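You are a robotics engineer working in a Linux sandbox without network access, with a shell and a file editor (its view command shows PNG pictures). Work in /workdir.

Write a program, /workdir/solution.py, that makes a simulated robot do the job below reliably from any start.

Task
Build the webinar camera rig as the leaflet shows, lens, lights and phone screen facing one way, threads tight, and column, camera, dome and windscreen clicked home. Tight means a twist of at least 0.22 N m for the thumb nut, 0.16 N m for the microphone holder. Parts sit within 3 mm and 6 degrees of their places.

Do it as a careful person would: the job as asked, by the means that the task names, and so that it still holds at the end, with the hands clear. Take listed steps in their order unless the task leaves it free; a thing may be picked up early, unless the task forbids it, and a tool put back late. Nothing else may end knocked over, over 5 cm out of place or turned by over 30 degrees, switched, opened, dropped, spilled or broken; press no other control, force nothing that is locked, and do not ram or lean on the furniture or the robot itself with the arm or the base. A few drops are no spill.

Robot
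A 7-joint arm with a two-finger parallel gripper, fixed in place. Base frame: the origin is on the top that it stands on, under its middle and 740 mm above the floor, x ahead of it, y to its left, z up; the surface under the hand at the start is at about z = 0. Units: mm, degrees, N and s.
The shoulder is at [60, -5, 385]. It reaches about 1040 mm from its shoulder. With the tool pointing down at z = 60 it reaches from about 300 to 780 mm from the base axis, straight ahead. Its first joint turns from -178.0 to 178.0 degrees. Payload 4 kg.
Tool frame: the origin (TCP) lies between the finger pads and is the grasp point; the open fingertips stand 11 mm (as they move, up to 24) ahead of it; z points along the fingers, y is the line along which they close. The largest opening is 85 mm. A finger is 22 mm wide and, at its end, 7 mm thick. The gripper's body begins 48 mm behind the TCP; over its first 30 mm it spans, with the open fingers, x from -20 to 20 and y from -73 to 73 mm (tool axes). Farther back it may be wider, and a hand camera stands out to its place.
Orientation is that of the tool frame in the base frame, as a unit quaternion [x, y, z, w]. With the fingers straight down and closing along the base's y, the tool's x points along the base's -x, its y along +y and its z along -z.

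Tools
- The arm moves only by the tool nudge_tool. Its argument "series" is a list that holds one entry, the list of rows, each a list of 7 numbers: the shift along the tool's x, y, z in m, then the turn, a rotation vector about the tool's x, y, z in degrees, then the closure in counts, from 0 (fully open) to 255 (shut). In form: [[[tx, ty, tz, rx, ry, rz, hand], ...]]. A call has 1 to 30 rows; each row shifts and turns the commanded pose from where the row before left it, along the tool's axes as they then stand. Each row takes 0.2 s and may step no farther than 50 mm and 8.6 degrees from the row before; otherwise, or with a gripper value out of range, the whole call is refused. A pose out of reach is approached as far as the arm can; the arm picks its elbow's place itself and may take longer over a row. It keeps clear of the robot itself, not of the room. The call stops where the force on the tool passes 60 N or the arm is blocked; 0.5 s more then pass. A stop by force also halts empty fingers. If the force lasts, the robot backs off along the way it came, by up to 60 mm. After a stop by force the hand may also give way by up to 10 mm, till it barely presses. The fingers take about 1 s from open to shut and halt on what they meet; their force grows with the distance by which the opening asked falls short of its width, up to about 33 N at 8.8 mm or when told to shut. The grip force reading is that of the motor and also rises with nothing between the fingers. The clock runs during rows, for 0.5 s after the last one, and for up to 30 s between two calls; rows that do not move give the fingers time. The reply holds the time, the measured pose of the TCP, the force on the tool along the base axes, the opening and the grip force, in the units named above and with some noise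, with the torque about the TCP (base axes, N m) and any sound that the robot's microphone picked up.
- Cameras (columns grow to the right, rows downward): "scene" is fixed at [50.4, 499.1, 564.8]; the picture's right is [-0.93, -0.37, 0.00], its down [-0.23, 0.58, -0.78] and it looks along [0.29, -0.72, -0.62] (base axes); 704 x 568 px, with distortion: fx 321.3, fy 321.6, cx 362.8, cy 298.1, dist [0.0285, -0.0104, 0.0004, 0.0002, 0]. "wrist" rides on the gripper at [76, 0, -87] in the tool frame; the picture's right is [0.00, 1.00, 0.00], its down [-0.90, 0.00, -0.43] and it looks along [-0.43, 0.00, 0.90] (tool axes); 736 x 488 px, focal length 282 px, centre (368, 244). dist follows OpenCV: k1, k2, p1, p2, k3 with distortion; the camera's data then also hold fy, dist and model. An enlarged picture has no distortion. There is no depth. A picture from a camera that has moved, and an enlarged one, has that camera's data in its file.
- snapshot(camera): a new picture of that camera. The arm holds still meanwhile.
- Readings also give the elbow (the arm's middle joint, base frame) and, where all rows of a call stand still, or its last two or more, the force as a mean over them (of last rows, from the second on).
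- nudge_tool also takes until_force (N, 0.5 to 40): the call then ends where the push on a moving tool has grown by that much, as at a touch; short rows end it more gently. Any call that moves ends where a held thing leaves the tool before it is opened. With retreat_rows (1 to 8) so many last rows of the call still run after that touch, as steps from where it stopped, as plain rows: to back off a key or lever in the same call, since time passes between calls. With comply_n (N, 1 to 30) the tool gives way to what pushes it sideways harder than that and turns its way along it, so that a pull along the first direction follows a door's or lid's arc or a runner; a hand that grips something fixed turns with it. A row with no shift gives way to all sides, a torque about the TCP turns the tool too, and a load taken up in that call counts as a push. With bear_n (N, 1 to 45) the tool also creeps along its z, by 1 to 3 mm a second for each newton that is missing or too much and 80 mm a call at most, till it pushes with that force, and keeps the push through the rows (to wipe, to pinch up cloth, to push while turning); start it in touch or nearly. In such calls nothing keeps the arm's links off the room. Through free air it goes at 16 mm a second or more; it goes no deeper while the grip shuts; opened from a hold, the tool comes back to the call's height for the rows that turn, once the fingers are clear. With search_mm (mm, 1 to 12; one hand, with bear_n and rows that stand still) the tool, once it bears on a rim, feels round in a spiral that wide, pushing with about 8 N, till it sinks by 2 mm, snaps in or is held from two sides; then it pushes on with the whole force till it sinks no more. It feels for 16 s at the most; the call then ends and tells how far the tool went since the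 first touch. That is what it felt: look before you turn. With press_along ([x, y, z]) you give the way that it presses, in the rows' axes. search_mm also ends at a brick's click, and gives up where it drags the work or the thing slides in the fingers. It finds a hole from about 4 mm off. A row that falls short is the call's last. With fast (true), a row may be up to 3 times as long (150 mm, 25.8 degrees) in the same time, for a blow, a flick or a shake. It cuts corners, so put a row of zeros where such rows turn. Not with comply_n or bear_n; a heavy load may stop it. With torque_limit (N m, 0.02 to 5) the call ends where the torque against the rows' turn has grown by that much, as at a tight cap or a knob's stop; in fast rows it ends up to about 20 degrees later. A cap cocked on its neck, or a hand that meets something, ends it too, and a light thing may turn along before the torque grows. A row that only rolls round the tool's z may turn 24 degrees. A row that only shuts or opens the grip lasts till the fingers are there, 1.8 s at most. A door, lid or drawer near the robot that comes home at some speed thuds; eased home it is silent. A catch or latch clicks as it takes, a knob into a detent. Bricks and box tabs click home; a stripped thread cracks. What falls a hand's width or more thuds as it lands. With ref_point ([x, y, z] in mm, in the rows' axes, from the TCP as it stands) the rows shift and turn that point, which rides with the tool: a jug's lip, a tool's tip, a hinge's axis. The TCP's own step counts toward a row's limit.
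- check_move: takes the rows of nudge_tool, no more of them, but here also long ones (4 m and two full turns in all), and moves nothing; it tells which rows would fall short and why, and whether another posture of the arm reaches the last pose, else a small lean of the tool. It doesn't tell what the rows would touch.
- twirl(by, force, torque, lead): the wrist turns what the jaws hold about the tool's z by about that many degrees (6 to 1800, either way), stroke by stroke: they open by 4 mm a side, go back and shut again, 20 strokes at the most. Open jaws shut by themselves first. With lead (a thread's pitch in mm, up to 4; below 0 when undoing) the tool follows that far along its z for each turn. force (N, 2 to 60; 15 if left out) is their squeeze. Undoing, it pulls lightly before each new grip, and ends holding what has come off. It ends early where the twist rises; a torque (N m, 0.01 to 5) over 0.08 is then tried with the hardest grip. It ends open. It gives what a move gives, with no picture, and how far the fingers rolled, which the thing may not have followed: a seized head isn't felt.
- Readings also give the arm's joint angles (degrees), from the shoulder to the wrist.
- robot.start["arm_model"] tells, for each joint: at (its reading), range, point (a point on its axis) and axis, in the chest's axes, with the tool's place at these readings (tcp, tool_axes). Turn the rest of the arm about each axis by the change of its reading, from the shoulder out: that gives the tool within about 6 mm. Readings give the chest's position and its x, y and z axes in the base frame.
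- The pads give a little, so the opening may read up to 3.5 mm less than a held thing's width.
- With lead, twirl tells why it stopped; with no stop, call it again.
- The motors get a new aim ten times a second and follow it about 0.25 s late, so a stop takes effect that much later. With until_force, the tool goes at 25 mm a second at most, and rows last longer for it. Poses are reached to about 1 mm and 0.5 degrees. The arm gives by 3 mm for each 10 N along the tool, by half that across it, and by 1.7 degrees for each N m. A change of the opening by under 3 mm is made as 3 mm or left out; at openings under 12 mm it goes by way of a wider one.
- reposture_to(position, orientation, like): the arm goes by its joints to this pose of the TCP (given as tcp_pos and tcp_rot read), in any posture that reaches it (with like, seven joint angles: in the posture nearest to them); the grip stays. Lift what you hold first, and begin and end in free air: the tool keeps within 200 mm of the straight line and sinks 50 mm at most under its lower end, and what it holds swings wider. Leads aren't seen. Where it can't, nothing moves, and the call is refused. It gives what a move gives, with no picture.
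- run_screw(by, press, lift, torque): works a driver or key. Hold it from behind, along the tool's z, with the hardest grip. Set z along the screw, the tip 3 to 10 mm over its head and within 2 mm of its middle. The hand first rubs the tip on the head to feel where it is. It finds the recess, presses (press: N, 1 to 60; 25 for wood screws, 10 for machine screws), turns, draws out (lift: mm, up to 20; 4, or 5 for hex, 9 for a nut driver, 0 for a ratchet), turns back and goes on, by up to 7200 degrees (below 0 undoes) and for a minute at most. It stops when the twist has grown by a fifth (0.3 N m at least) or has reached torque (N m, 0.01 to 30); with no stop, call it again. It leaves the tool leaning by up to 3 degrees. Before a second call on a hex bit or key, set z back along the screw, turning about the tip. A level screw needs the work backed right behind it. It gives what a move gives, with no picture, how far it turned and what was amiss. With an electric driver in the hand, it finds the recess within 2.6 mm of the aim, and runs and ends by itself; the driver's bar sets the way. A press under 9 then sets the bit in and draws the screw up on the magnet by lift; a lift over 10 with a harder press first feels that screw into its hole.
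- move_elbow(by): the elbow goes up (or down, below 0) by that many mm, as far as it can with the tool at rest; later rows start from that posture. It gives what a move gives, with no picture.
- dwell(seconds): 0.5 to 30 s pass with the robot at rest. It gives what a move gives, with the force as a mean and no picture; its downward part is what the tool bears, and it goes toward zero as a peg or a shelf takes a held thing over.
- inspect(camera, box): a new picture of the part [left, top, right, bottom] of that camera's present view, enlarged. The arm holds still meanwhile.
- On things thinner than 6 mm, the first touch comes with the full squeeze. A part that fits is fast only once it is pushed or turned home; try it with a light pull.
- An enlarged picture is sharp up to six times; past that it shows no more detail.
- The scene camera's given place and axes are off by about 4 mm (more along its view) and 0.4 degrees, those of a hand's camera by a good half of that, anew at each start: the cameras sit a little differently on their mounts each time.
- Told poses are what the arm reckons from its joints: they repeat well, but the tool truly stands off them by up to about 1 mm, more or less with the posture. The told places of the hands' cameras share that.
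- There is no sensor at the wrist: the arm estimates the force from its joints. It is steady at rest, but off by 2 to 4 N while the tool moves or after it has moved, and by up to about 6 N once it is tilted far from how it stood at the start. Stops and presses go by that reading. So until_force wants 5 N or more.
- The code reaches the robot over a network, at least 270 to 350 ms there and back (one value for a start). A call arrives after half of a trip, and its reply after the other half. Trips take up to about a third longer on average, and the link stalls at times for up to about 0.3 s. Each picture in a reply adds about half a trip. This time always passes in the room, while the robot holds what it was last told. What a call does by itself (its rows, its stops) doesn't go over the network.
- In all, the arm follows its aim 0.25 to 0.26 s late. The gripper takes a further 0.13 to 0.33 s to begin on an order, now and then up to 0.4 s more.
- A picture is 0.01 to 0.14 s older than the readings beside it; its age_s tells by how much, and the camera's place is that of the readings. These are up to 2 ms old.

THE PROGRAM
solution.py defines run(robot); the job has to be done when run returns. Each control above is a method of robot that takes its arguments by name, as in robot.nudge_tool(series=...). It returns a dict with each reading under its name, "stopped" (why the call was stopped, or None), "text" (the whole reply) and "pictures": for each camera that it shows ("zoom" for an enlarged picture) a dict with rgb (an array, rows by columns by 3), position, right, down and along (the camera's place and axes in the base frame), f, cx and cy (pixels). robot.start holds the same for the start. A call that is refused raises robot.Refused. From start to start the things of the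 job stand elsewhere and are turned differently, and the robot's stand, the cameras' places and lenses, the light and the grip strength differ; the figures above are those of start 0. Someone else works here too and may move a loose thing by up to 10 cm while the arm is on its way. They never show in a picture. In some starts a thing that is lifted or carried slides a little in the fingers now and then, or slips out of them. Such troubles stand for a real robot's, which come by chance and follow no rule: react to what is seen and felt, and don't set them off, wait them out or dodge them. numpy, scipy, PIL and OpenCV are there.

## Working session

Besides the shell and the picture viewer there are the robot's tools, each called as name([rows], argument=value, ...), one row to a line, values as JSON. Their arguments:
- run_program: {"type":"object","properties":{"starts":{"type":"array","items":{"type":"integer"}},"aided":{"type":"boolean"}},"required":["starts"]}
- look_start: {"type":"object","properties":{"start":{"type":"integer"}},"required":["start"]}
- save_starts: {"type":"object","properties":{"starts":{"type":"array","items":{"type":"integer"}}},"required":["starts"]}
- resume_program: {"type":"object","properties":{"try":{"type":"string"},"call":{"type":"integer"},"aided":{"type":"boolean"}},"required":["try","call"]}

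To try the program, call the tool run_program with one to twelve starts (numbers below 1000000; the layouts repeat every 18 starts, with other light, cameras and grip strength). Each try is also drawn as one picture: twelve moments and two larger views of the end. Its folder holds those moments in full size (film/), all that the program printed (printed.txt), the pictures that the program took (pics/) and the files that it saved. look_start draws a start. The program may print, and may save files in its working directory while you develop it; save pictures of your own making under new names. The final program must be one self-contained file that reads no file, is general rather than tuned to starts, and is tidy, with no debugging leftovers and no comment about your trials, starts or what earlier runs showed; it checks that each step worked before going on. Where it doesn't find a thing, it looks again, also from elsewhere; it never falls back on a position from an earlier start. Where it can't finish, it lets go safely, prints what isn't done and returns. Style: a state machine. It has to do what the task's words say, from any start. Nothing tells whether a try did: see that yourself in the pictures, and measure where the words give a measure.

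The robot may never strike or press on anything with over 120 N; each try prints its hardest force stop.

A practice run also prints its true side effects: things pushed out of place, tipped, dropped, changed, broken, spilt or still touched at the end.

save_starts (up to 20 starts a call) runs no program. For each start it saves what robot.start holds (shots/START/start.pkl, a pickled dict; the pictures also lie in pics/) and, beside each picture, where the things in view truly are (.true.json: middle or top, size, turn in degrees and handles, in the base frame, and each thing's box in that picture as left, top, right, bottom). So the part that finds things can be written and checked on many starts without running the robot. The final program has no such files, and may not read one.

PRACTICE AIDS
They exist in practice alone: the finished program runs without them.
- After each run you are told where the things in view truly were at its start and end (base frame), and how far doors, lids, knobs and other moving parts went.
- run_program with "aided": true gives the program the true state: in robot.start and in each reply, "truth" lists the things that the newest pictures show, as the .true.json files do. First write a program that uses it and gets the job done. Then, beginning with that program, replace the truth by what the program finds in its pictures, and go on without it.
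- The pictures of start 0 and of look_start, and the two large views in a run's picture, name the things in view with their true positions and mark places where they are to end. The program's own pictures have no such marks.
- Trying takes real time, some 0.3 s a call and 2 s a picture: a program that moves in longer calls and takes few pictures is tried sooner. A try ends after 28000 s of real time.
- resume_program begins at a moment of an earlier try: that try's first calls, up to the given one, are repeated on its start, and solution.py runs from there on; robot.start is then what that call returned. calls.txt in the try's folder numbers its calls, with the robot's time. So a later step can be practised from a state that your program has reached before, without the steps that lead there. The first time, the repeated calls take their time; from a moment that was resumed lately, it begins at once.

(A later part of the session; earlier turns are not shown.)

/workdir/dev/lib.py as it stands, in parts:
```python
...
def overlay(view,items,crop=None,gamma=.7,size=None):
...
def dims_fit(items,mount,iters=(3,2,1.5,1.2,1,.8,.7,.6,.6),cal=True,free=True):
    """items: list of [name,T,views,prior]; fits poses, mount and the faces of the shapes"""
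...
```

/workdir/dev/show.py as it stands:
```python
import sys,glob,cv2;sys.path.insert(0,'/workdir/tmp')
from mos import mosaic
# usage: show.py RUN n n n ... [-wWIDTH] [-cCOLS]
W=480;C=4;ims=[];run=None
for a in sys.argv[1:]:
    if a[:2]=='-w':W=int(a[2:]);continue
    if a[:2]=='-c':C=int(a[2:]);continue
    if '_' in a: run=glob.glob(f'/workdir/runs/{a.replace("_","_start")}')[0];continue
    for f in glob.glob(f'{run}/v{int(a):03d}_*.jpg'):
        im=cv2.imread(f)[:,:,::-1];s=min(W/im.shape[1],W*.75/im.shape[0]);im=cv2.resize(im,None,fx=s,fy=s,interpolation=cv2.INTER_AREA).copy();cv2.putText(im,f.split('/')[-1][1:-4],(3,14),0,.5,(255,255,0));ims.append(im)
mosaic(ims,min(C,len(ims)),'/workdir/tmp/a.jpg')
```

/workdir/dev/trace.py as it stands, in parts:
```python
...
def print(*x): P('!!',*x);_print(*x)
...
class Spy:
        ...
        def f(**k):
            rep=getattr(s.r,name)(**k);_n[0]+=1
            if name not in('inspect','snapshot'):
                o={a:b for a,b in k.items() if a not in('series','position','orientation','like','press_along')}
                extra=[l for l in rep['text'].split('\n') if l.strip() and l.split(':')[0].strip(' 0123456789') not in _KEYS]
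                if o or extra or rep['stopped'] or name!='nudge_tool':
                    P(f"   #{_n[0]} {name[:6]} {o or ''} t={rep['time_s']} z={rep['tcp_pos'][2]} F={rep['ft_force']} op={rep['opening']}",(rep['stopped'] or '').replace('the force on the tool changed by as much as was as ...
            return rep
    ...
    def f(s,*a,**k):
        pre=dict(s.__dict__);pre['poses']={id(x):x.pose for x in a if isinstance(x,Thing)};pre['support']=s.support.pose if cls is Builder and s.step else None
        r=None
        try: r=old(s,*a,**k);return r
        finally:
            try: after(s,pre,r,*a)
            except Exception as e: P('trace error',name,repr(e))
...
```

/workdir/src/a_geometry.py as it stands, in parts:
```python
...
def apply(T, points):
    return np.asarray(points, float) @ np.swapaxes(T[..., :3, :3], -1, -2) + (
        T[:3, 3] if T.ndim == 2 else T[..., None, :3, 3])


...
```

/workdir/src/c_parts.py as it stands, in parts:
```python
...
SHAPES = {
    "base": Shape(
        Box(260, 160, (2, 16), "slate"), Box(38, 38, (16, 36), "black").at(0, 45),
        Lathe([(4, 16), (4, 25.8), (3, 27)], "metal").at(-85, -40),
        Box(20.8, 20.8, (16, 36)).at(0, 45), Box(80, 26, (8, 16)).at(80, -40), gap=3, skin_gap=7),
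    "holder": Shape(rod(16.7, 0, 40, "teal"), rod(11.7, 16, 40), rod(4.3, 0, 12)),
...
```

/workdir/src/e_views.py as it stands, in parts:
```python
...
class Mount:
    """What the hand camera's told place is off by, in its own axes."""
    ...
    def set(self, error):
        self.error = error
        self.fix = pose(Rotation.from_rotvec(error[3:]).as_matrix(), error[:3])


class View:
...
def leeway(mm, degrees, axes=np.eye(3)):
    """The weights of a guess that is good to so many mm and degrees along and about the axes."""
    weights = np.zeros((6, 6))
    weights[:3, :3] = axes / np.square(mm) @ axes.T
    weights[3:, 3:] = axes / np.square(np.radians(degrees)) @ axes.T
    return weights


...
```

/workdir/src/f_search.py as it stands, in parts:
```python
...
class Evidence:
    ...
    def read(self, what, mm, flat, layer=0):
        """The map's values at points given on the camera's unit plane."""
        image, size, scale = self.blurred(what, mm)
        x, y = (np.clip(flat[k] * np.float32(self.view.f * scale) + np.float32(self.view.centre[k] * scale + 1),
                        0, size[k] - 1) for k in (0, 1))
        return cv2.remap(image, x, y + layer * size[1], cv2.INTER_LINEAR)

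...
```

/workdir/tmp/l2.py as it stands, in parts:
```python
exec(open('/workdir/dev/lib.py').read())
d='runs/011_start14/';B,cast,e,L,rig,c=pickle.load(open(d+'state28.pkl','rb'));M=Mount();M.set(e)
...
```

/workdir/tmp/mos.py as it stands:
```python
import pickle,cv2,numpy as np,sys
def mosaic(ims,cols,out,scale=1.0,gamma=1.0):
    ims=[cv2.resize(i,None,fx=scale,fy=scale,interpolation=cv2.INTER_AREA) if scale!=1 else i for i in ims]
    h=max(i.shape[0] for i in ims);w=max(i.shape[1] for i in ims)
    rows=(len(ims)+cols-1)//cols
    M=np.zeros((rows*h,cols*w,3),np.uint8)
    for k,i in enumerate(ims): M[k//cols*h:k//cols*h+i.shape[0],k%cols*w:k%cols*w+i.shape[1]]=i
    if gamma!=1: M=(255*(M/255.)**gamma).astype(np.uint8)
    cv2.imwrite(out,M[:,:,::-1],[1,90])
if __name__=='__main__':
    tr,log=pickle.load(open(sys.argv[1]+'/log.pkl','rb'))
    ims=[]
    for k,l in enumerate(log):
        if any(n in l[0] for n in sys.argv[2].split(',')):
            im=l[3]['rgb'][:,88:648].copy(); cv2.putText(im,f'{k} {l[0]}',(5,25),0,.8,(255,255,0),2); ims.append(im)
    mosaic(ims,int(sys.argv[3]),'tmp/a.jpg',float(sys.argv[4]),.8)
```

```bash
cd /workdir; cut -c1-260 runs/012_start2/o.txt | head -120; ls runs/012_start2 | head -30
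```

```text
found [('cros', 1.43), ('phon', 0.71), ('diff', 0.62), ('diff', 0.44), ('wash', 1.47), ('hold', 1.08), ('nut', 1.13), ('wind', 1.16), ('dome', 1.09), ('crad', 1.31), ('came', 0.71), ('ligh', 0.95), ('ligh', 0.66), ('colu', 0.91), ('micr', 0.76)]
== microphone holder call 29 t 38.60 cpu 41 real 99
  examine holder 1.08 [-282.  151.   28.] tilt 0 [-0.3 -0.3  0.1][   1.2   -0.1 -178.2] [1, 2]
  plan final 1.04 tilt 0>0 w 33.4 slack 7.0 at [ 0.   0.  30.5]  cpu 42
  confirm True 1.29 [-0.1 -0.1  0.2][ 0.   0.4 -1.8] 3
   #38 nudge_ {'until_force': 9} t=86.1 z=38.2 F=[-1.8, -0.3, 0.8] op=47.2  
  held 0.98 op 33.50 [-0.4  0.1  0.4][-0.1  0.1 -0. ] 4
  held 0.97 op 33.50 [-0.  -0.   0.1][ 0. -0. -0.] 5
  held 0.97 op 33.50 [ 0. -0. -0.][ 0. -0. -0.] 6
  aligned: support moved [0. 0. 0.][0. 0. 0.] part off [-0.5 -0.5 13.7][-0.1 -0.1  0. ]
   #54 nudge_ {'until_force': 8} t=109.5 z=58.6 F=[-1.6, -0.3, 1.6] op=33.5 stopped in row 7: TOUCH 
  inserted [-0.1 -0.3  3.7][0.2 0.3 0. ] [-1.6 -0.3  1.6]
   #55 twirl {'by': 1800, 'force': 20, 'torque': 0.22399999999999998, 'lead': 1.5} t=174.0 z=56.1 F=[-2.7, -0.3, 1.7] op=50.8  fingers rolled: 810.0 | strokes: 6
   #56 twirl {'by': 1800, 'force': 20, 'torque': 0.22399999999999998, 'lead': 1.5} t=214.9 z=55.3 F=[-1.4, 0.0, -0.1] op=50.0 the twist at the wrist rose to the torque asked for fingers rolled: 245.0 | strokes: 4
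  screwed [-0.6 -0.7  0.4][-0.8 -0.3 64.4] [-1.4  0.  -0.1]
  check 1.16 [-0.5  0.6  0. ][ 0.1  0.2 -1.5] 7
== column call 60 t 218.00 cpu 43 real 365
  examine column 0.97 [-206.  129.   25.] tilt 86 [-0.4 -1.1  0.7][177.7  19.7  12.8] [8, 9]
  plan final 10.35 tilt 26>60 w 20.0 slack 7.0 at [-17.5   0.   49.7]  cpu 46
  confirm True 0.84 [1.6 0.3 3.7][-1.7  2.1 -0.1] 10
   #69 nudge_ {'until_force': 9} t=238.8 z=41.3 F=[-2.1, 0.7, 2.1] op=34.0  
  held 0.41 op 20.00 [-0.3  0.2  0.9][-0.2 -1.   0.2] 11
  held 0.31 op 20.00 [-0.6 -0.   1.3][-0.2 -1.2 -0.3] 12
  held 0.30 op 20.00 [ 0.1  0.  -0.1][-0.   0.3  0. ] 13
  aligned: support moved [-0.  -0.6 -0.3][-0.2  0.3 -0. ] part off [ 0.4 -0.8 23. ][-0.5 -0.   0.1]
   #85 nudge_ {'until_force': 8} t=262.1 z=84.5 F=[-1.0, 0.9, 0.3] op=20.0 stopped in row 7: TOUCH 
   #86 nudge_ {'bear_n': 20, 'search_mm': 3} t=275.0 z=67.3 F=[-2.0, 1.2, 0.7] op=20.0 stopped in row 8: it sank and bears again, or is held from two sides; the commanded pose is now the measured one the tool went since the first touch: [0.8, 0.4, -2.1] | hear
  inserted [-0.6 -0.1 -6.6][-0.   2.5  0.4] [-2.   1.2  0.7]
  check 0.55 [-0.4  0.3 -1.9][-0.2 -0.  -0.1] 14
== crossbar call 90 t 278.10 cpu 47 real 465
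  plan final 8.74 tilt 0>0 w 40.0 slack 7.0 at [  0.  -27.8  29.1]  cpu 48
  confirm True 1.52 [ 0.1 -0.7 -0. ][-0.3 -0.1 -0. ] 15
   #95 nudge_ {'until_force': 9} t=289.4 z=49.3 F=[-2.6, 0.8, 0.8] op=54.0  
  held 1.07 op 40.00 [-0.4  0.1 -0.4][-0.1 -0.8 -0.1] 16
  held 1.08 op 40.00 [ 0. -0. -0.][-0.  -0.2  0. ] 17
  held 1.07 op 40.00 [0. 0. 0.][0.  0.1 0. ] 18
  aligned: support moved [0. 0. 0.][0. 0. 0.] part off [ 0.3 -0.1 33.4][ 0.   0.2 -0.2]
   #110 nudge_ {'until_force': 8} t=308.8 z=174.6 F=[-3.1, -0.6, -0.4] op=40.0  
  inserted [-0.5  0.2 -0.9][ 0.  -0.4  0.1] [-3.1 -0.6 -0.4]
  check 0.94 [0.7 0.6 1.1][5.4 1.5 0.3] 19
== washer call 114 t 312.40 cpu 49 real 518
  plan haul 12.70 tilt 0>0 w 27.6 slack 7.0 at [ 1.4  0.4 25. ] [  56.  -136.     7.4] cpu 89
  confirm True 1.66 [ 0.1 -0.9  0. ][-0.1  0.1  0.1] 20
   #119 nudge_ {'until_force': 9} t=353.4 z=42.0 F=[-2.0, -0.1, 1.9] op=41.5  
  held 0.12 op 26.80 [ 0.1  0.  -0.1][-0.   0.1 -0.1] 21
  held 0.26 op 26.80 [ 0.  0. -0.][-0.  0.  0.] 22
   #126 nudge_ {'until_force': 5} t=364.0 z=34.1 F=[-1.1, -1.1, 1.5] op=26.8 stopped in row 6: TOUCH 
  examine washer 1.64 [  57. -137.   10.] tilt 1 [-0.1  0.3 -1. ][ 0.2  0.7 -4.4] [23, 24]
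  plan haul 14.96 tilt 1>1 w 27.6 slack 7.0 at [ 1.4  0.4 25. ] [ -56.  -136.1    7.6] cpu 107
  confirm True 1.50 [-0.1  0.2  0.5][ 0.1  0.6 -0.3] 25
   #137 nudge_ {'until_force': 9} t=396.9 z=33.6 F=[-2.2, -0.2, 1.7] op=41.5  
  held 0.16 op 28.00 [ 0.8  0.2 -0.9][1.1 1.  0.2] 26
  held 0.45 op 28.00 [ 0.1 -0.  -0.2][0.4 0.2 0.1] 27
   #144 nudge_ {'until_force': 5} t=410.7 z=33.2 F=[-2.2, 0.5, 2.2] op=27.5 stopped in row 6: TOUCH 
  examine washer 1.63 [ -56. -136.   10.] tilt 4 [-0.4 -0.5 -1.1][  0.3   3.9 127.1] [28, 29]
  plan haul 15.23 tilt 4>4 w 27.6 slack 7.0 at [ 5.8  1.6 25. ] [ -55.9 -135.9    8.3] cpu 123
  confirm True 1.58 [0.4 0.5 0.2][ 3.  -1.6 -0.1] 30
   #155 nudge_ {'until_force': 9} t=441.0 z=32.8 F=[-2.9, -0.5, 0.7] op=41.5  
  held 0.16 op 26.80 [ 0.6 -0.  -1.7][-1.6  0.3 -0.9] 31
  held 0.60 op 26.80 [ 0.2  0.  -0.2][-0.5  0.2 -0.2] 32
   #162 nudge_ {'until_force': 5} t=450.2 z=33.6 F=[-2.8, -0.6, 1.8] op=26.8 stopped in row 6: TOUCH 
  examine washer 1.74 [ -56. -136.   11.] tilt 1 [-0.5 -0.1 -1.2][  1.5  -3.4 -42.7] [33, 34]
  plan haul 13.39 tilt 1>1 w 27.6 slack 7.0 at [ 1.4 -0.4 25. ] [  56.  -136.     7.6] cpu 141
  confirm True 1.68 [ 0.1  0.2 -0.1][ 0.8 -0.3 -0.1] 35
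   #173 nudge_ {'until_force': 9} t=484.1 z=33.7 F=[-2.3, 0.4, 0.7] op=41.5  
  held 0.28 op 26.80 [ 0.4 -0.  -0.7][-0.7 -0.  -0.1] 36
  held 0.32 op 26.80 [ 0.2  0.  -0.2][-0.2  0.2 -0.1] 37
   #180 nudge_ {'until_force': 5} t=494.8 z=33.4 F=[-2.3, -0.2, 2.5] op=26.8 stopped in row 7: TOUCH 
  examine washer 1.72 [  55. -136.   10.] tilt 0 [ 0.   0.1 -0.8][ 0.9  1.  47.4] [38, 39]
  plan haul 13.71 tilt 0>0 w 27.6 slack 7.0 at [ 1.4 -0.4 25. ] [ -56.  -136.     7.5] cpu 159
  confirm True 1.67 [-0. -0. -0.][-0.3 -0.1 -0.3] 40
   #191 nudge_ {'until_force': 9} t=527.1 z=33.5 F=[-1.1, -0.5, 1.9] op=42.0  
  held 0.27 op 26.80 [-0.3 -0.  -1.1][1.2 0.3 0.1] 41
  held 0.46 op 26.80 [ 0.1 -0.  -0.1][ 0.2  0.  -0. ] 42
   #198 nudge_ {'until_force': 5} t=537.8 z=32.7 F=[-1.7, -0.4, 1.5] op=26.8 stopped in row 7: TOUCH 
  examine washer 1.69 [ -56. -136.   11.] tilt 0 [-0.3  0.1 -0.2][  0.    0.3 -31.5] [43, 44]
  plan haul 13.52 tilt 0>0 w 27.6 slack 7.0 at [-1.4  0.4 25. ] [  56.  -136.     7.5] cpu 177
  confirm True 1.64 [ 0.1  0.  -0.1][-0.1 -0.1  0.3] 45
   #209 nudge_ {'until_force': 9} t=571.0 z=33.0 F=[-1.6, -0.1, 1.5] op=42.0  
  held 0.22 op 26.00 [-0.2  0.1 -0.7][0.5 0.3 0.2] 46
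  held 0.28 op 26.00 [ 0.1 -0.  -0.1][0.1 0.1 0. ] 47
   #216 nudge_ {'until_force': 5} t=581.7 z=33.2 F=[-2.5, -0.3, 2.0] op=26.0 stopped in row 6: TOUCH 
  examine washer 1.71 [  56. -136.   10.] tilt 1 [-0.2 -0.1 -0.6][-0.3  0.1  3.8] [48, 49]
  plan haul 13.75 tilt 1>1 w 27.6 slack 7.0 at [ 1.4 -0.4 25. ] [ -56.  -136.     7.6] cpu 194
  confirm True 1.67 [ 0.  -0.   0.1][-0.2 -0.2 -0.2] 50
   #227 nudge_ {'until_force': 9} t=614.0 z=33.6 F=[-2.2, -0.1, 2.6] op=42.0  
  held 0.22 op 26.00 [ 0.2 -0.2 -0.7][-0.3  0.1 -0. ] 51
  held 0.46 op 26.00 [ 0.1  0.  -0.2][-0.2  0.1 -0. ] 52
   #234 nudge_ {'until_force': 5} t=624.9 z=33.1 F=[-3.1, 0.5, 2.9] op=26.0 stopped in row 7: TOUCH 
  examine washer 1.70 [ -56. -136.   10.] tilt 0 [ 0.  -0.3 -0.3][  1.    0.3 101.4] [53, 54]
  plan haul 13.65 tilt 0>0 w 27.6 slack 7.0 at [ 1.4 -0.4 25. ] [  56.  -136.     7.5] cpu 211
  confirm True 1.59 [-0.5  0.1 -0.4][-0.2  0.3  0.1] 55
   #245 nudge_ {'until_force': 9} t=656.9 z=32.7 F=[-2.3, 0.1, 1.5] op=42.0  
  held 0.24 op 26.00 [-0.1  0.1 -1. ][ 0.2 -0.   0.1] 56
  held 0.29 op 26.00 [ 0.2  0.  -0.2][ 0.   0.2 -0.1] 57
   #252 nudge_ {'until_force': 5} t=667.6 z=32.7 F=[-2.5, 0.2, 1.4] op=26.0 stopped in row 6: TOUCH 
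  examine washer 1.69 [  56. -137.   10.] tilt 1 [-0.   0.2 -1. ][  -0.8    0.3 -120.5] [58, 59]
  plan haul 13.96 tilt 1>1 w 27.6 slack 7.0 at [ 2.9 -0.8 25. ] [ -56.  -136.     7.5] cpu 230
  confirm True 1.63 [0.4 0.1 0.7][ 0.4 -0.3 -0.4] 60
   #263 nudge_ {'until_force': 9} t=701.1 z=33.9 F=[-2.2, -0.7, 1.4] op=42.0  
  held 0.22 op 26.00 [-0.4 -0.4 -0.3][-0.5 -0.1 -0.4] 61
  held 0.44 op 26.00 [ 0.1  0.  -0.1][-0.2  0.  -0. ] 62
   #270 nudge_ {'until_force': 5} t=711.8 z=33.8 F=[-2.8, -0.9, 1.6] op=26.0 stopped in row 7: TOUCH 
  examine washer 1.74 [ -56. -135.   10.] tilt 0 [-0.1  0.1 -0.4][ 0.5 -0.1  4. ] [63, 64]
  plan haul 13.46 tilt 0>0 w 27.6 slack 7.0 at [ 1.4  0.4 25. ] [ -56.  -136.     7.4] cpu 247
  confirm True 1.65 [ 0.1 -0.  -0.1][-0.2  0.2  0.4] 65
   #281 nudge_ {'until_force': 9} t=744.0 z=33.1 F=[-2.5, 0.0, 2.4] op=42.0  
  held 0.31 op 26.00 [-0.3  0.4 -0.6][-0.7  0.3  0. ] 66
  held 0.49 op 26.00 [-0.  0. -0.][-0. -0.  0.] 67
   #288 nudge_ {'until_force': 5} t=753.6 z=32.8 F=[-3.1, -1.0, 1.8] op=26.0 stopped in row 6: TOUCH 
  examine washer 1.67 [ -57. -136.   11.] tilt 0 [0.  0.2 0.3][ -0.1  -0.2 -82.3] [68, 69]
  plan haul 13.23 tilt 0>0 w 27.6 slack 7.0 at [ 2.9 -0.8 25. ] [ -56.  -136.     7.5] cpu 266
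  confirm True 1.60 [0.1 0.1 0.1][ 0.3 -0.2  0. ] 70
   #299 nudge_ {'until_force': 9} t=788.1 z=34.3 F=[-1.9, -0.7, 2.7] op=42.0  
  held 0.46 op 26.00 [ 0.5 -0.4 -0.2][ 0.5 -0.1  0.1] 71
  held 0.61 op 26.00 [ 0. -0.  0.][-0. -0. -0.] 72
   #306 nudge_ {'until_force': 5} t=797.9 z=33.7 F=[-1.8, 1.2, 1.8] op=26.0 stopped in row 7: TOUCH 
  examine washer 1.69 [ -56. -135.   11.] tilt 0 [-0.2 -0.1 -0.2][ 0.4  0.3 59.2] [73, 74]
  plan haul 13.41 tilt 0>0 w 27.6 slack 7.0 at [-2.9 -0.8 25. ] [ -56.  -136.     7.4] cpu 283
  confirm True 1.60 [ 0.   0.1 -0.1][-0.1  0.   0.2] 75
calls.txt
film
film.png
o.txt
pics
printed.txt
solution.py
state114.pkl
state29.pkl
state60.pkl
state90.pkl
survey.pkl
v001.pkl
v001_exam_holder.jpg
v002.pkl
v002_exam_holder.jpg
v003.pkl
v003_conf_holder.jpg
v004.pkl
v004_held_holder.jpg
v005.pkl
v005_held_holder.jpg
v006.pkl
v006_held_holder.jpg
v007.pkl
v007_check_holder.jpg
v008.pkl
v008_exam_column.jpg
v009.pkl
v009_exam_column.jpg
```

View /workdir/start0/pics/000_scene.png

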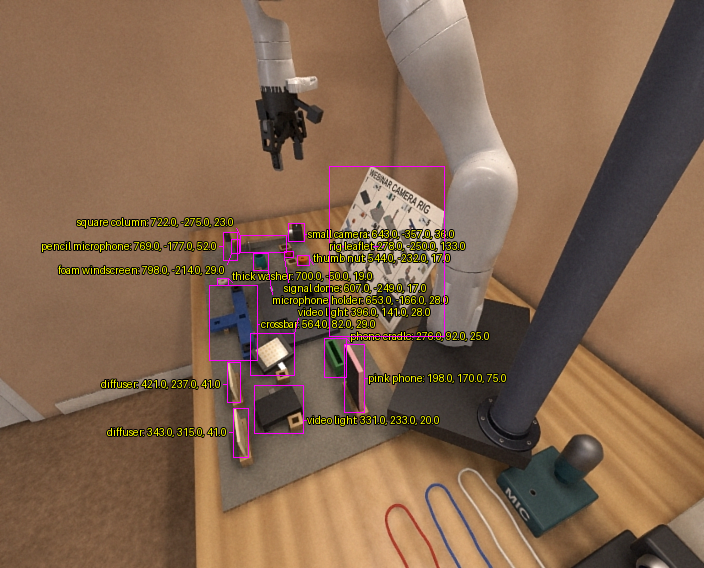

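```bash
cd /workdir; python3 -c "
import json
d=json.load(open('shots/2/pics/000_scene.true.json'));print(d.keys())
for t in d['things']: print(t)
" | cut -c1-250; python3 dev/show.py 012_2 8 9 10 11 12 13 14 17 19 -c3 -w560
```

```text
dict_keys(['time_s', 'things'])
{'name': 'crossbar', 'centre': [290.0, 457.0, 29.0], 'size': [270.0, 90.0, 18.0], 'yaw': 180.0, 'tilt': 0, 'foot_top_z': [20.0, 38.0], 'box': [280, 230, 360, 315]}
{'name': 'thick washer', 'centre': [480.0, 460.0, 19.0], 'size': [28.0, 28.0, 5.0], 'yaw': 180.0, 'tilt': 0, 'foot_top_z': [16.0, 21.0], 'box': [273, 331, 285, 343]}
{'name': 'video light', 'centre': [80.0, 375.0, 46.0], 'size': [74.0, 24.0, 73.0], 'yaw': 180.0, 'tilt': 0, 'foot_top_z': [9.0, 82.0], 'box': [347, 178, 373, 214]}
{'name': 'diffuser', 'centre': [80.0, 465.0, 41.0], 'size': [62.0, 4.0, 66.0], 'yaw': 180.0, 'tilt': 0, 'foot_top_z': [8.0, 74.0], 'box': [378, 204, 396, 231]}
{'name': 'video light', 'centre': [-116.0, 451.0, 20.0], 'size': [74.0, 24.0, 73.0], 'yaw': -3.0, 'tilt': 95, 'foot_top_z': [0.0, 39.0], 'box': [408, 154, 441, 186]}
{'name': 'diffuser', 'centre': [-30.0, 465.0, 41.0], 'size': [62.0, 4.0, 66.0], 'yaw': 180.0, 'tilt': 0, 'foot_top_z': [8.0, 74.0], 'box': [404, 174, 423, 202]}
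{'name': 'pencil microphone', 'centre': [627.0, 448.0, 52.0], 'size': [22.0, 22.0, 88.0], 'yaw': -73.0, 'tilt': 0, 'foot_top_z': [8.0, 96.0], 'box': [211, 377, 237, 389]}
{'name': 'phone cradle', 'centre': [73.0, 292.0, 25.0], 'size': [78.0, 24.0, 34.0], 'yaw': 135.0, 'tilt': 0, 'foot_top_z': [8.0, 42.0], 'box': [323, 174, 354, 192]}
{'name': 'pink phone', 'centre': [-30.0, 260.0, 75.0], 'size': [66.0, 9.0, 134.0], 'yaw': 180.0, 'tilt': 0, 'foot_top_z': [8.0, 142.0], 'box': [343, 107, 363, 157]}
{'name': 'square column', 'centre': [493.0, 217.0, 23.0], 'size': [36.0, 36.0, 151.0], 'yaw': -174.0, 'tilt': 86, 'foot_top_z': [0.0, 46.0], 'box': [182, 252, 230, 302]}
{'name': 'thumb nut', 'centre': [678.0, 417.0, 17.0], 'size': [34.0, 34.0, 18.0], 'yaw': 22.0, 'tilt': 0, 'foot_top_z': [8.0, 26.0], 'box': [196, 383, 214, 399]}
{'name': 'small camera', 'centre': [535.0, 395.0, 36.0], 'size': [58.0, 49.0, 55.0], 'yaw': -88.0, 'tilt': 0, 'foot_top_z': [8.0, 63.0], 'box': [222, 324, 255, 352]}
{'name': 'signal dome', 'centre': [465.0, 170.0, 9.0], 'size': [18.0, 18.0, 23.0], 'yaw': -1.0, 'tilt': 90, 'foot_top_z': [0.0, 18.0], 'box': [199, 255, 210, 265]}
{'name': 'microphone holder', 'centre': [572.0, 194.0, 28.0], 'size': [34.0, 34.0, 40.0], 'yaw': -93.0, 'tilt': 0, 'foot_top_z': [8.0, 48.0], 'box': [161, 286, 185, 303]}
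{'name': 'foam windscreen', 'centre': [731.0, 520.0, 18.0], 'size': [36.0, 36.0, 41.0], 'yaw': 89.0, 'tilt': 87, 'foot_top_z': [-7.0, 42.0], 'box': [208, 428, 233, 453]}
{'name': 'rig base', 'centre': [290.0, 300.0, 26.0], 'size': [260.0, 160.0, 36.0], 'yaw': 180.0, 'tilt': 0, 'foot_top_z': [8.0, 44.0], 'box': [227, 189, 342, 298]}
```

View /workdir/tmp/a.jpg

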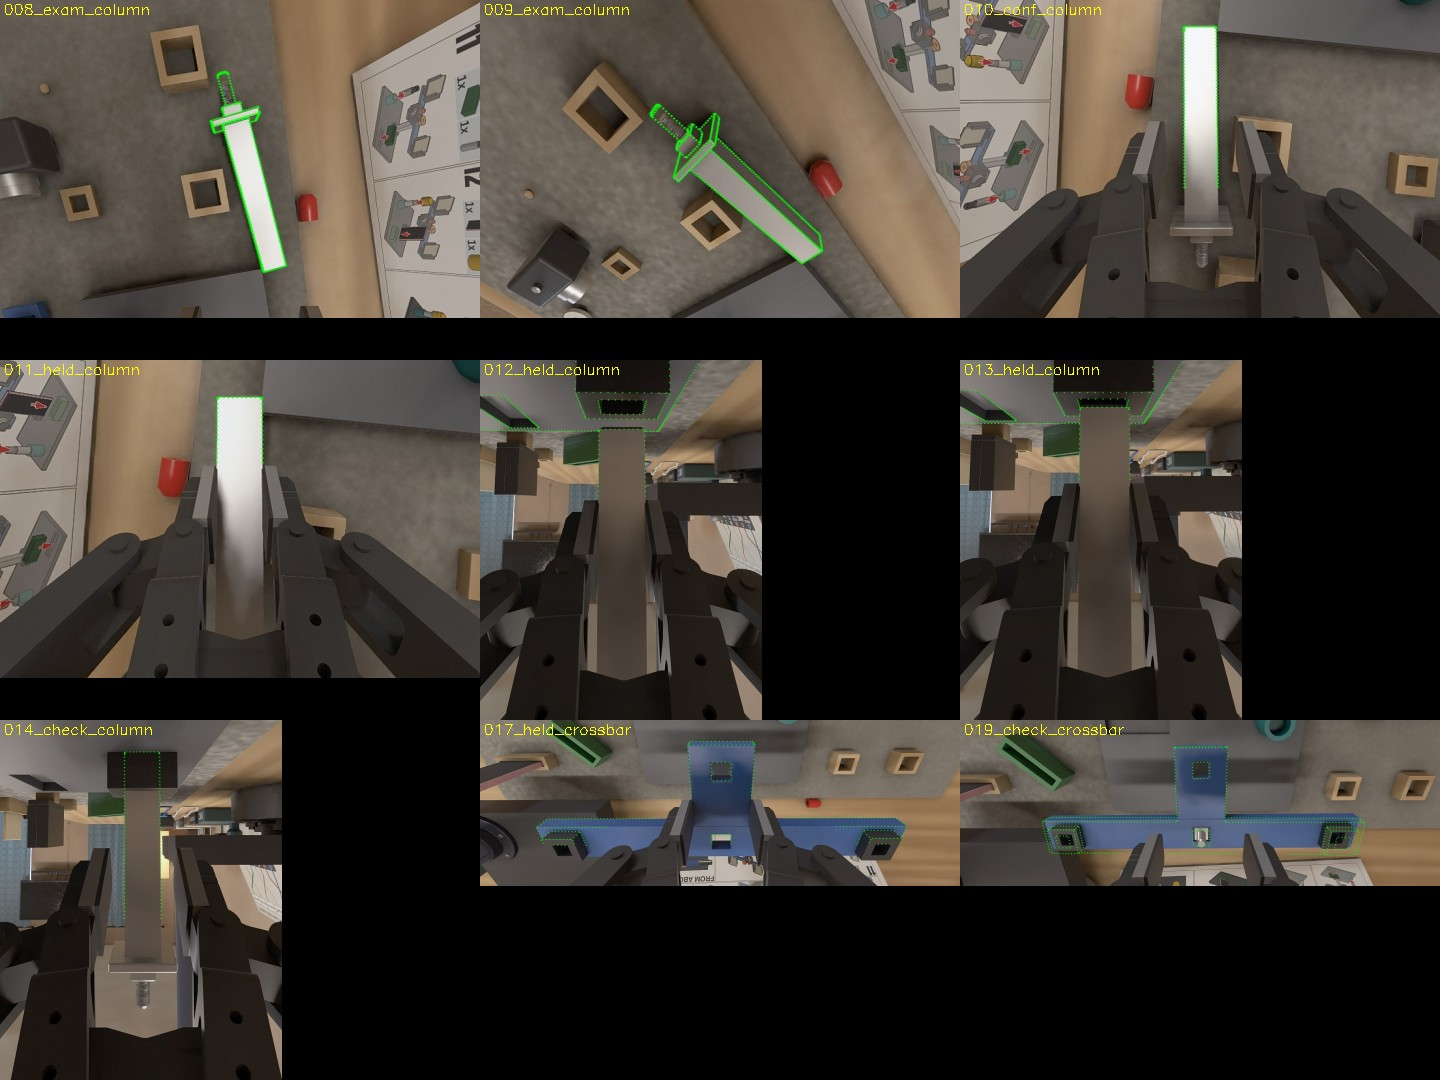

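```bash
cd /workdir; grep -h -i "heard" runs/01[12]_start*/o.txt | cut -c1-520 | head -20; cat >> dev/lib.py <<'EOF'
def load_v(run,n,mount=None):
    d=glob.glob(f'/workdir/runs/{run.replace("_","_start")}')[0]
    p,tool,op,err,items=pickle.load(open(f'{d}/v{n:03d}.pkl','rb'));p['rgb']=cv2.imdecode(p['rgb'],1)
    if mount is None: mount=Mount();mount.set(err)
    return View(p,tool,op,mount),items
EOF
cat > tmp/c1.py <<'EOF'
exec(open('/workdir/dev/lib.py').read())
for run in ('012_2','012_14','011_14'):
    fs=sorted(glob.glob(f'/workdir/runs/{run.replace("_","_start")}/v*_exam_column.jpg'))
    ns=[int(f.split('/')[-1][1:4]) for f in fs][-2:]
    v0,it=load_v(run,ns[0]);v1,_=load_v(run,ns[1],v0.mount)
    items=[['column',it[0][1],[v0,v1],leeway(3,5)]]
    dims_fit(items,v0.mount,cal=False)
    print(apply(items[0][1],[[0,0,0],[0,0,155],[0,0,77.5]]))
ims=[overlay(v,[(SHAPES['column'],items[0][1])],1.05,size=800) for v in (v0,v1)]
mosaic(ims,2,'/workdir/tmp/a.jpg')
EOF
OMP_NUM_THREADS=1 timeout 200 python3 tmp/c1.py; python3 -c "
import json
for n in (2,14):
  d=json.load(open(f'shots/{n}/pics/000_scene.true.json'))
  print([t for t in d['things'] if 'column' in t['name']])
"
```

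```text
   #144 twirl {'by': 1800, 'force': 20, 'torque': 0.308, 'lead': 1.5} t=404.3 z=199.9 F=[1.8, -0.5, 0.2] op=0.0 the grip shut on nothing heard: thud | fingers rolled: 210.0 | strokes: 2
   #197 nudge_  t=493.8 z=166.5 F=[2.5, 4.8, 4.4] op=58.0  heard: snap
   #198 nudge_  t=496.1 z=166.5 F=[1.9, 0.9, -0.8] op=65.2  heard: thud
   #86 nudge_ {'bear_n': 20, 'search_mm': 3} t=275.0 z=67.3 F=[-2.0, 1.2, 0.7] op=20.0 stopped in row 8: it sank and bears again, or is held from two sides; the commanded pose is now the measured one the tool went since the first touch: [0.8, 0.4, -2.1] | heard: snap
column: B[-8.8 9.7 -10.1 10.4 0.4 120.4] B[(-17.8) 17.2 -17.5 17.5 119.2 124.0] B[(-7) (7) -7.0 7.2 124.0 132.3] L[3.7 131.7 3.5 154.0 (3.2) 155.0] 
mount [-0.95 -0.63 -0.02] [-0.04  0.05  0.17]
[[418.51 208.38  19.61]
 [572.21 225.67  29.74]
 [495.36 217.03  24.68]]
column: B[-9.5 9.3 -10.1 10.3 -0.3 120.0] B[-17.5 (17.8) -17.6 17.5 119.3 124.0] B[(-7) (7) -7.1 7.6 123.5 132.6] L[3.9 132.8 3.8 (154) (3.2) (155)] 
mount [-0.65  3.11 -2.57] [-0.11  0.1   0.16]
[[722.83 366.03  18.37]
 [569.55 386.87  28.15]
 [646.19 376.45  23.26]]
column: B[-9.8 10.6 -9.8 10.2 0.0 119.9] B[(-17.8) (17.8) (-17.8) (17.8) 119.9 124.0] B[(-7) (7) -7.1 (7) (124) 132.5] L[4.0 (132) 3.5 154.3 3.5 154.5] 
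mount [-0.68  3.1  -2.56] [-0.13  0.11  0.15]
[[375.84 120.66  13.19]
 [530.29 133.68  13.49]
 [453.06 127.17  13.34]]
[{'name': 'square column', 'centre': [493.0, 217.0, 23.0], 'size': [36.0, 36.0, 151.0], 'yaw': -174.0, 'tilt': 86, 'foot_top_z': [0.0, 46.0], 'box': [182, 252, 230, 302]}]
[{'name': 'square column', 'centre': [649.0, 376.0, 23.0], 'size': [36.0, 36.0, 151.0], 'yaw': -8.0, 'tilt': 86, 'foot_top_z': [0.0, 46.0], 'box': [247, 371, 304, 397]}]
```

View /workdir/tmp/a.jpg

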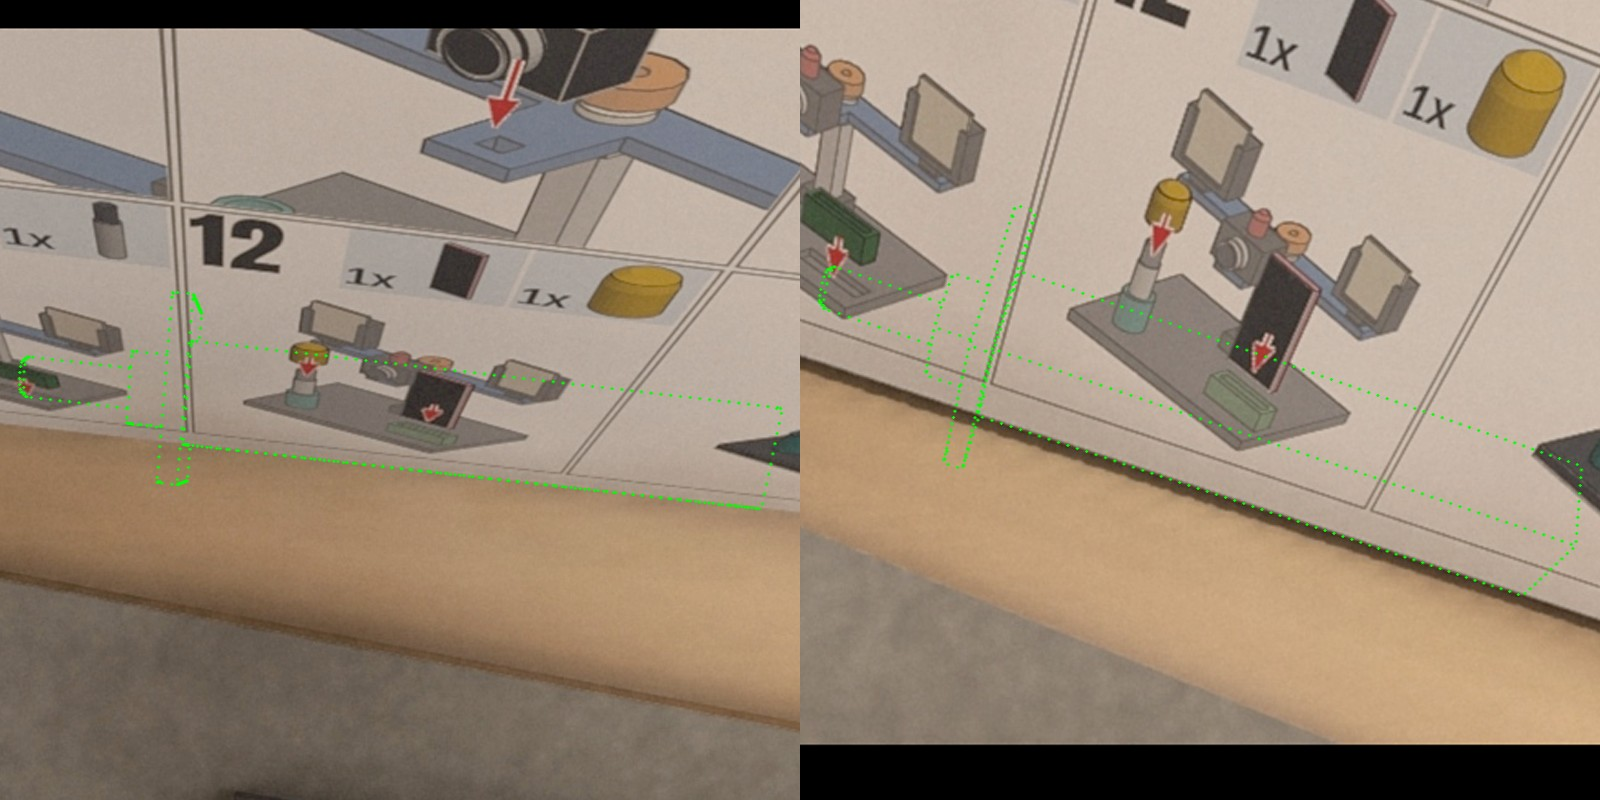

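```bash
cd /workdir; ls runs/012_start14 | grep jpg | tr '\n' ' '; python3 dev/show.py 012_2 21 22 26 012_14 $(ls runs/012_start14 | grep -E 'held_(nut|camera|dome)' | cut -c2-4 | head -9 | tr '\n' ' ') -c4 -w400
```

```text
v001_exam_holder.jpg v002_exam_holder.jpg v003_conf_holder.jpg v004_held_holder.jpg v005_held_holder.jpg v006_check_holder.jpg v007_exam_column.jpg v008_exam_column.jpg v009_conf_column.jpg v010_held_column.jpg v011_held_column.jpg v012_held_column.jpg v013_check_column.jpg v014_conf_crossbar.jpg v015_held_crossbar.jpg v016_held_crossbar.jpg v017_check_crossbar.jpg v018_conf_washer.jpg v019_held_washer.jpg v020_held_washer.jpg v021_check_washer.jpg v022_exam_nut.jpg v023_exam_nut.jpg v024_conf_nut.jpg v025_held_nut.jpg v026_held_nut.jpg v027_held_nut.jpg v028_check_nut.jpg v029_exam_camera.jpg v030_exam_camera.jpg v031_conf_camera.jpg v032_exam_camera.jpg v033_exam_camera.jpg v034_conf_camera.jpg v035_held_camera.jpg v036_held_camera.jpg v037_held_camera.jpg v038_check_camera.jpg v039_exam_dome.jpg v040_exam_dome.jpg v041_conf_dome.jpg v042_held_dome.jpg 
```

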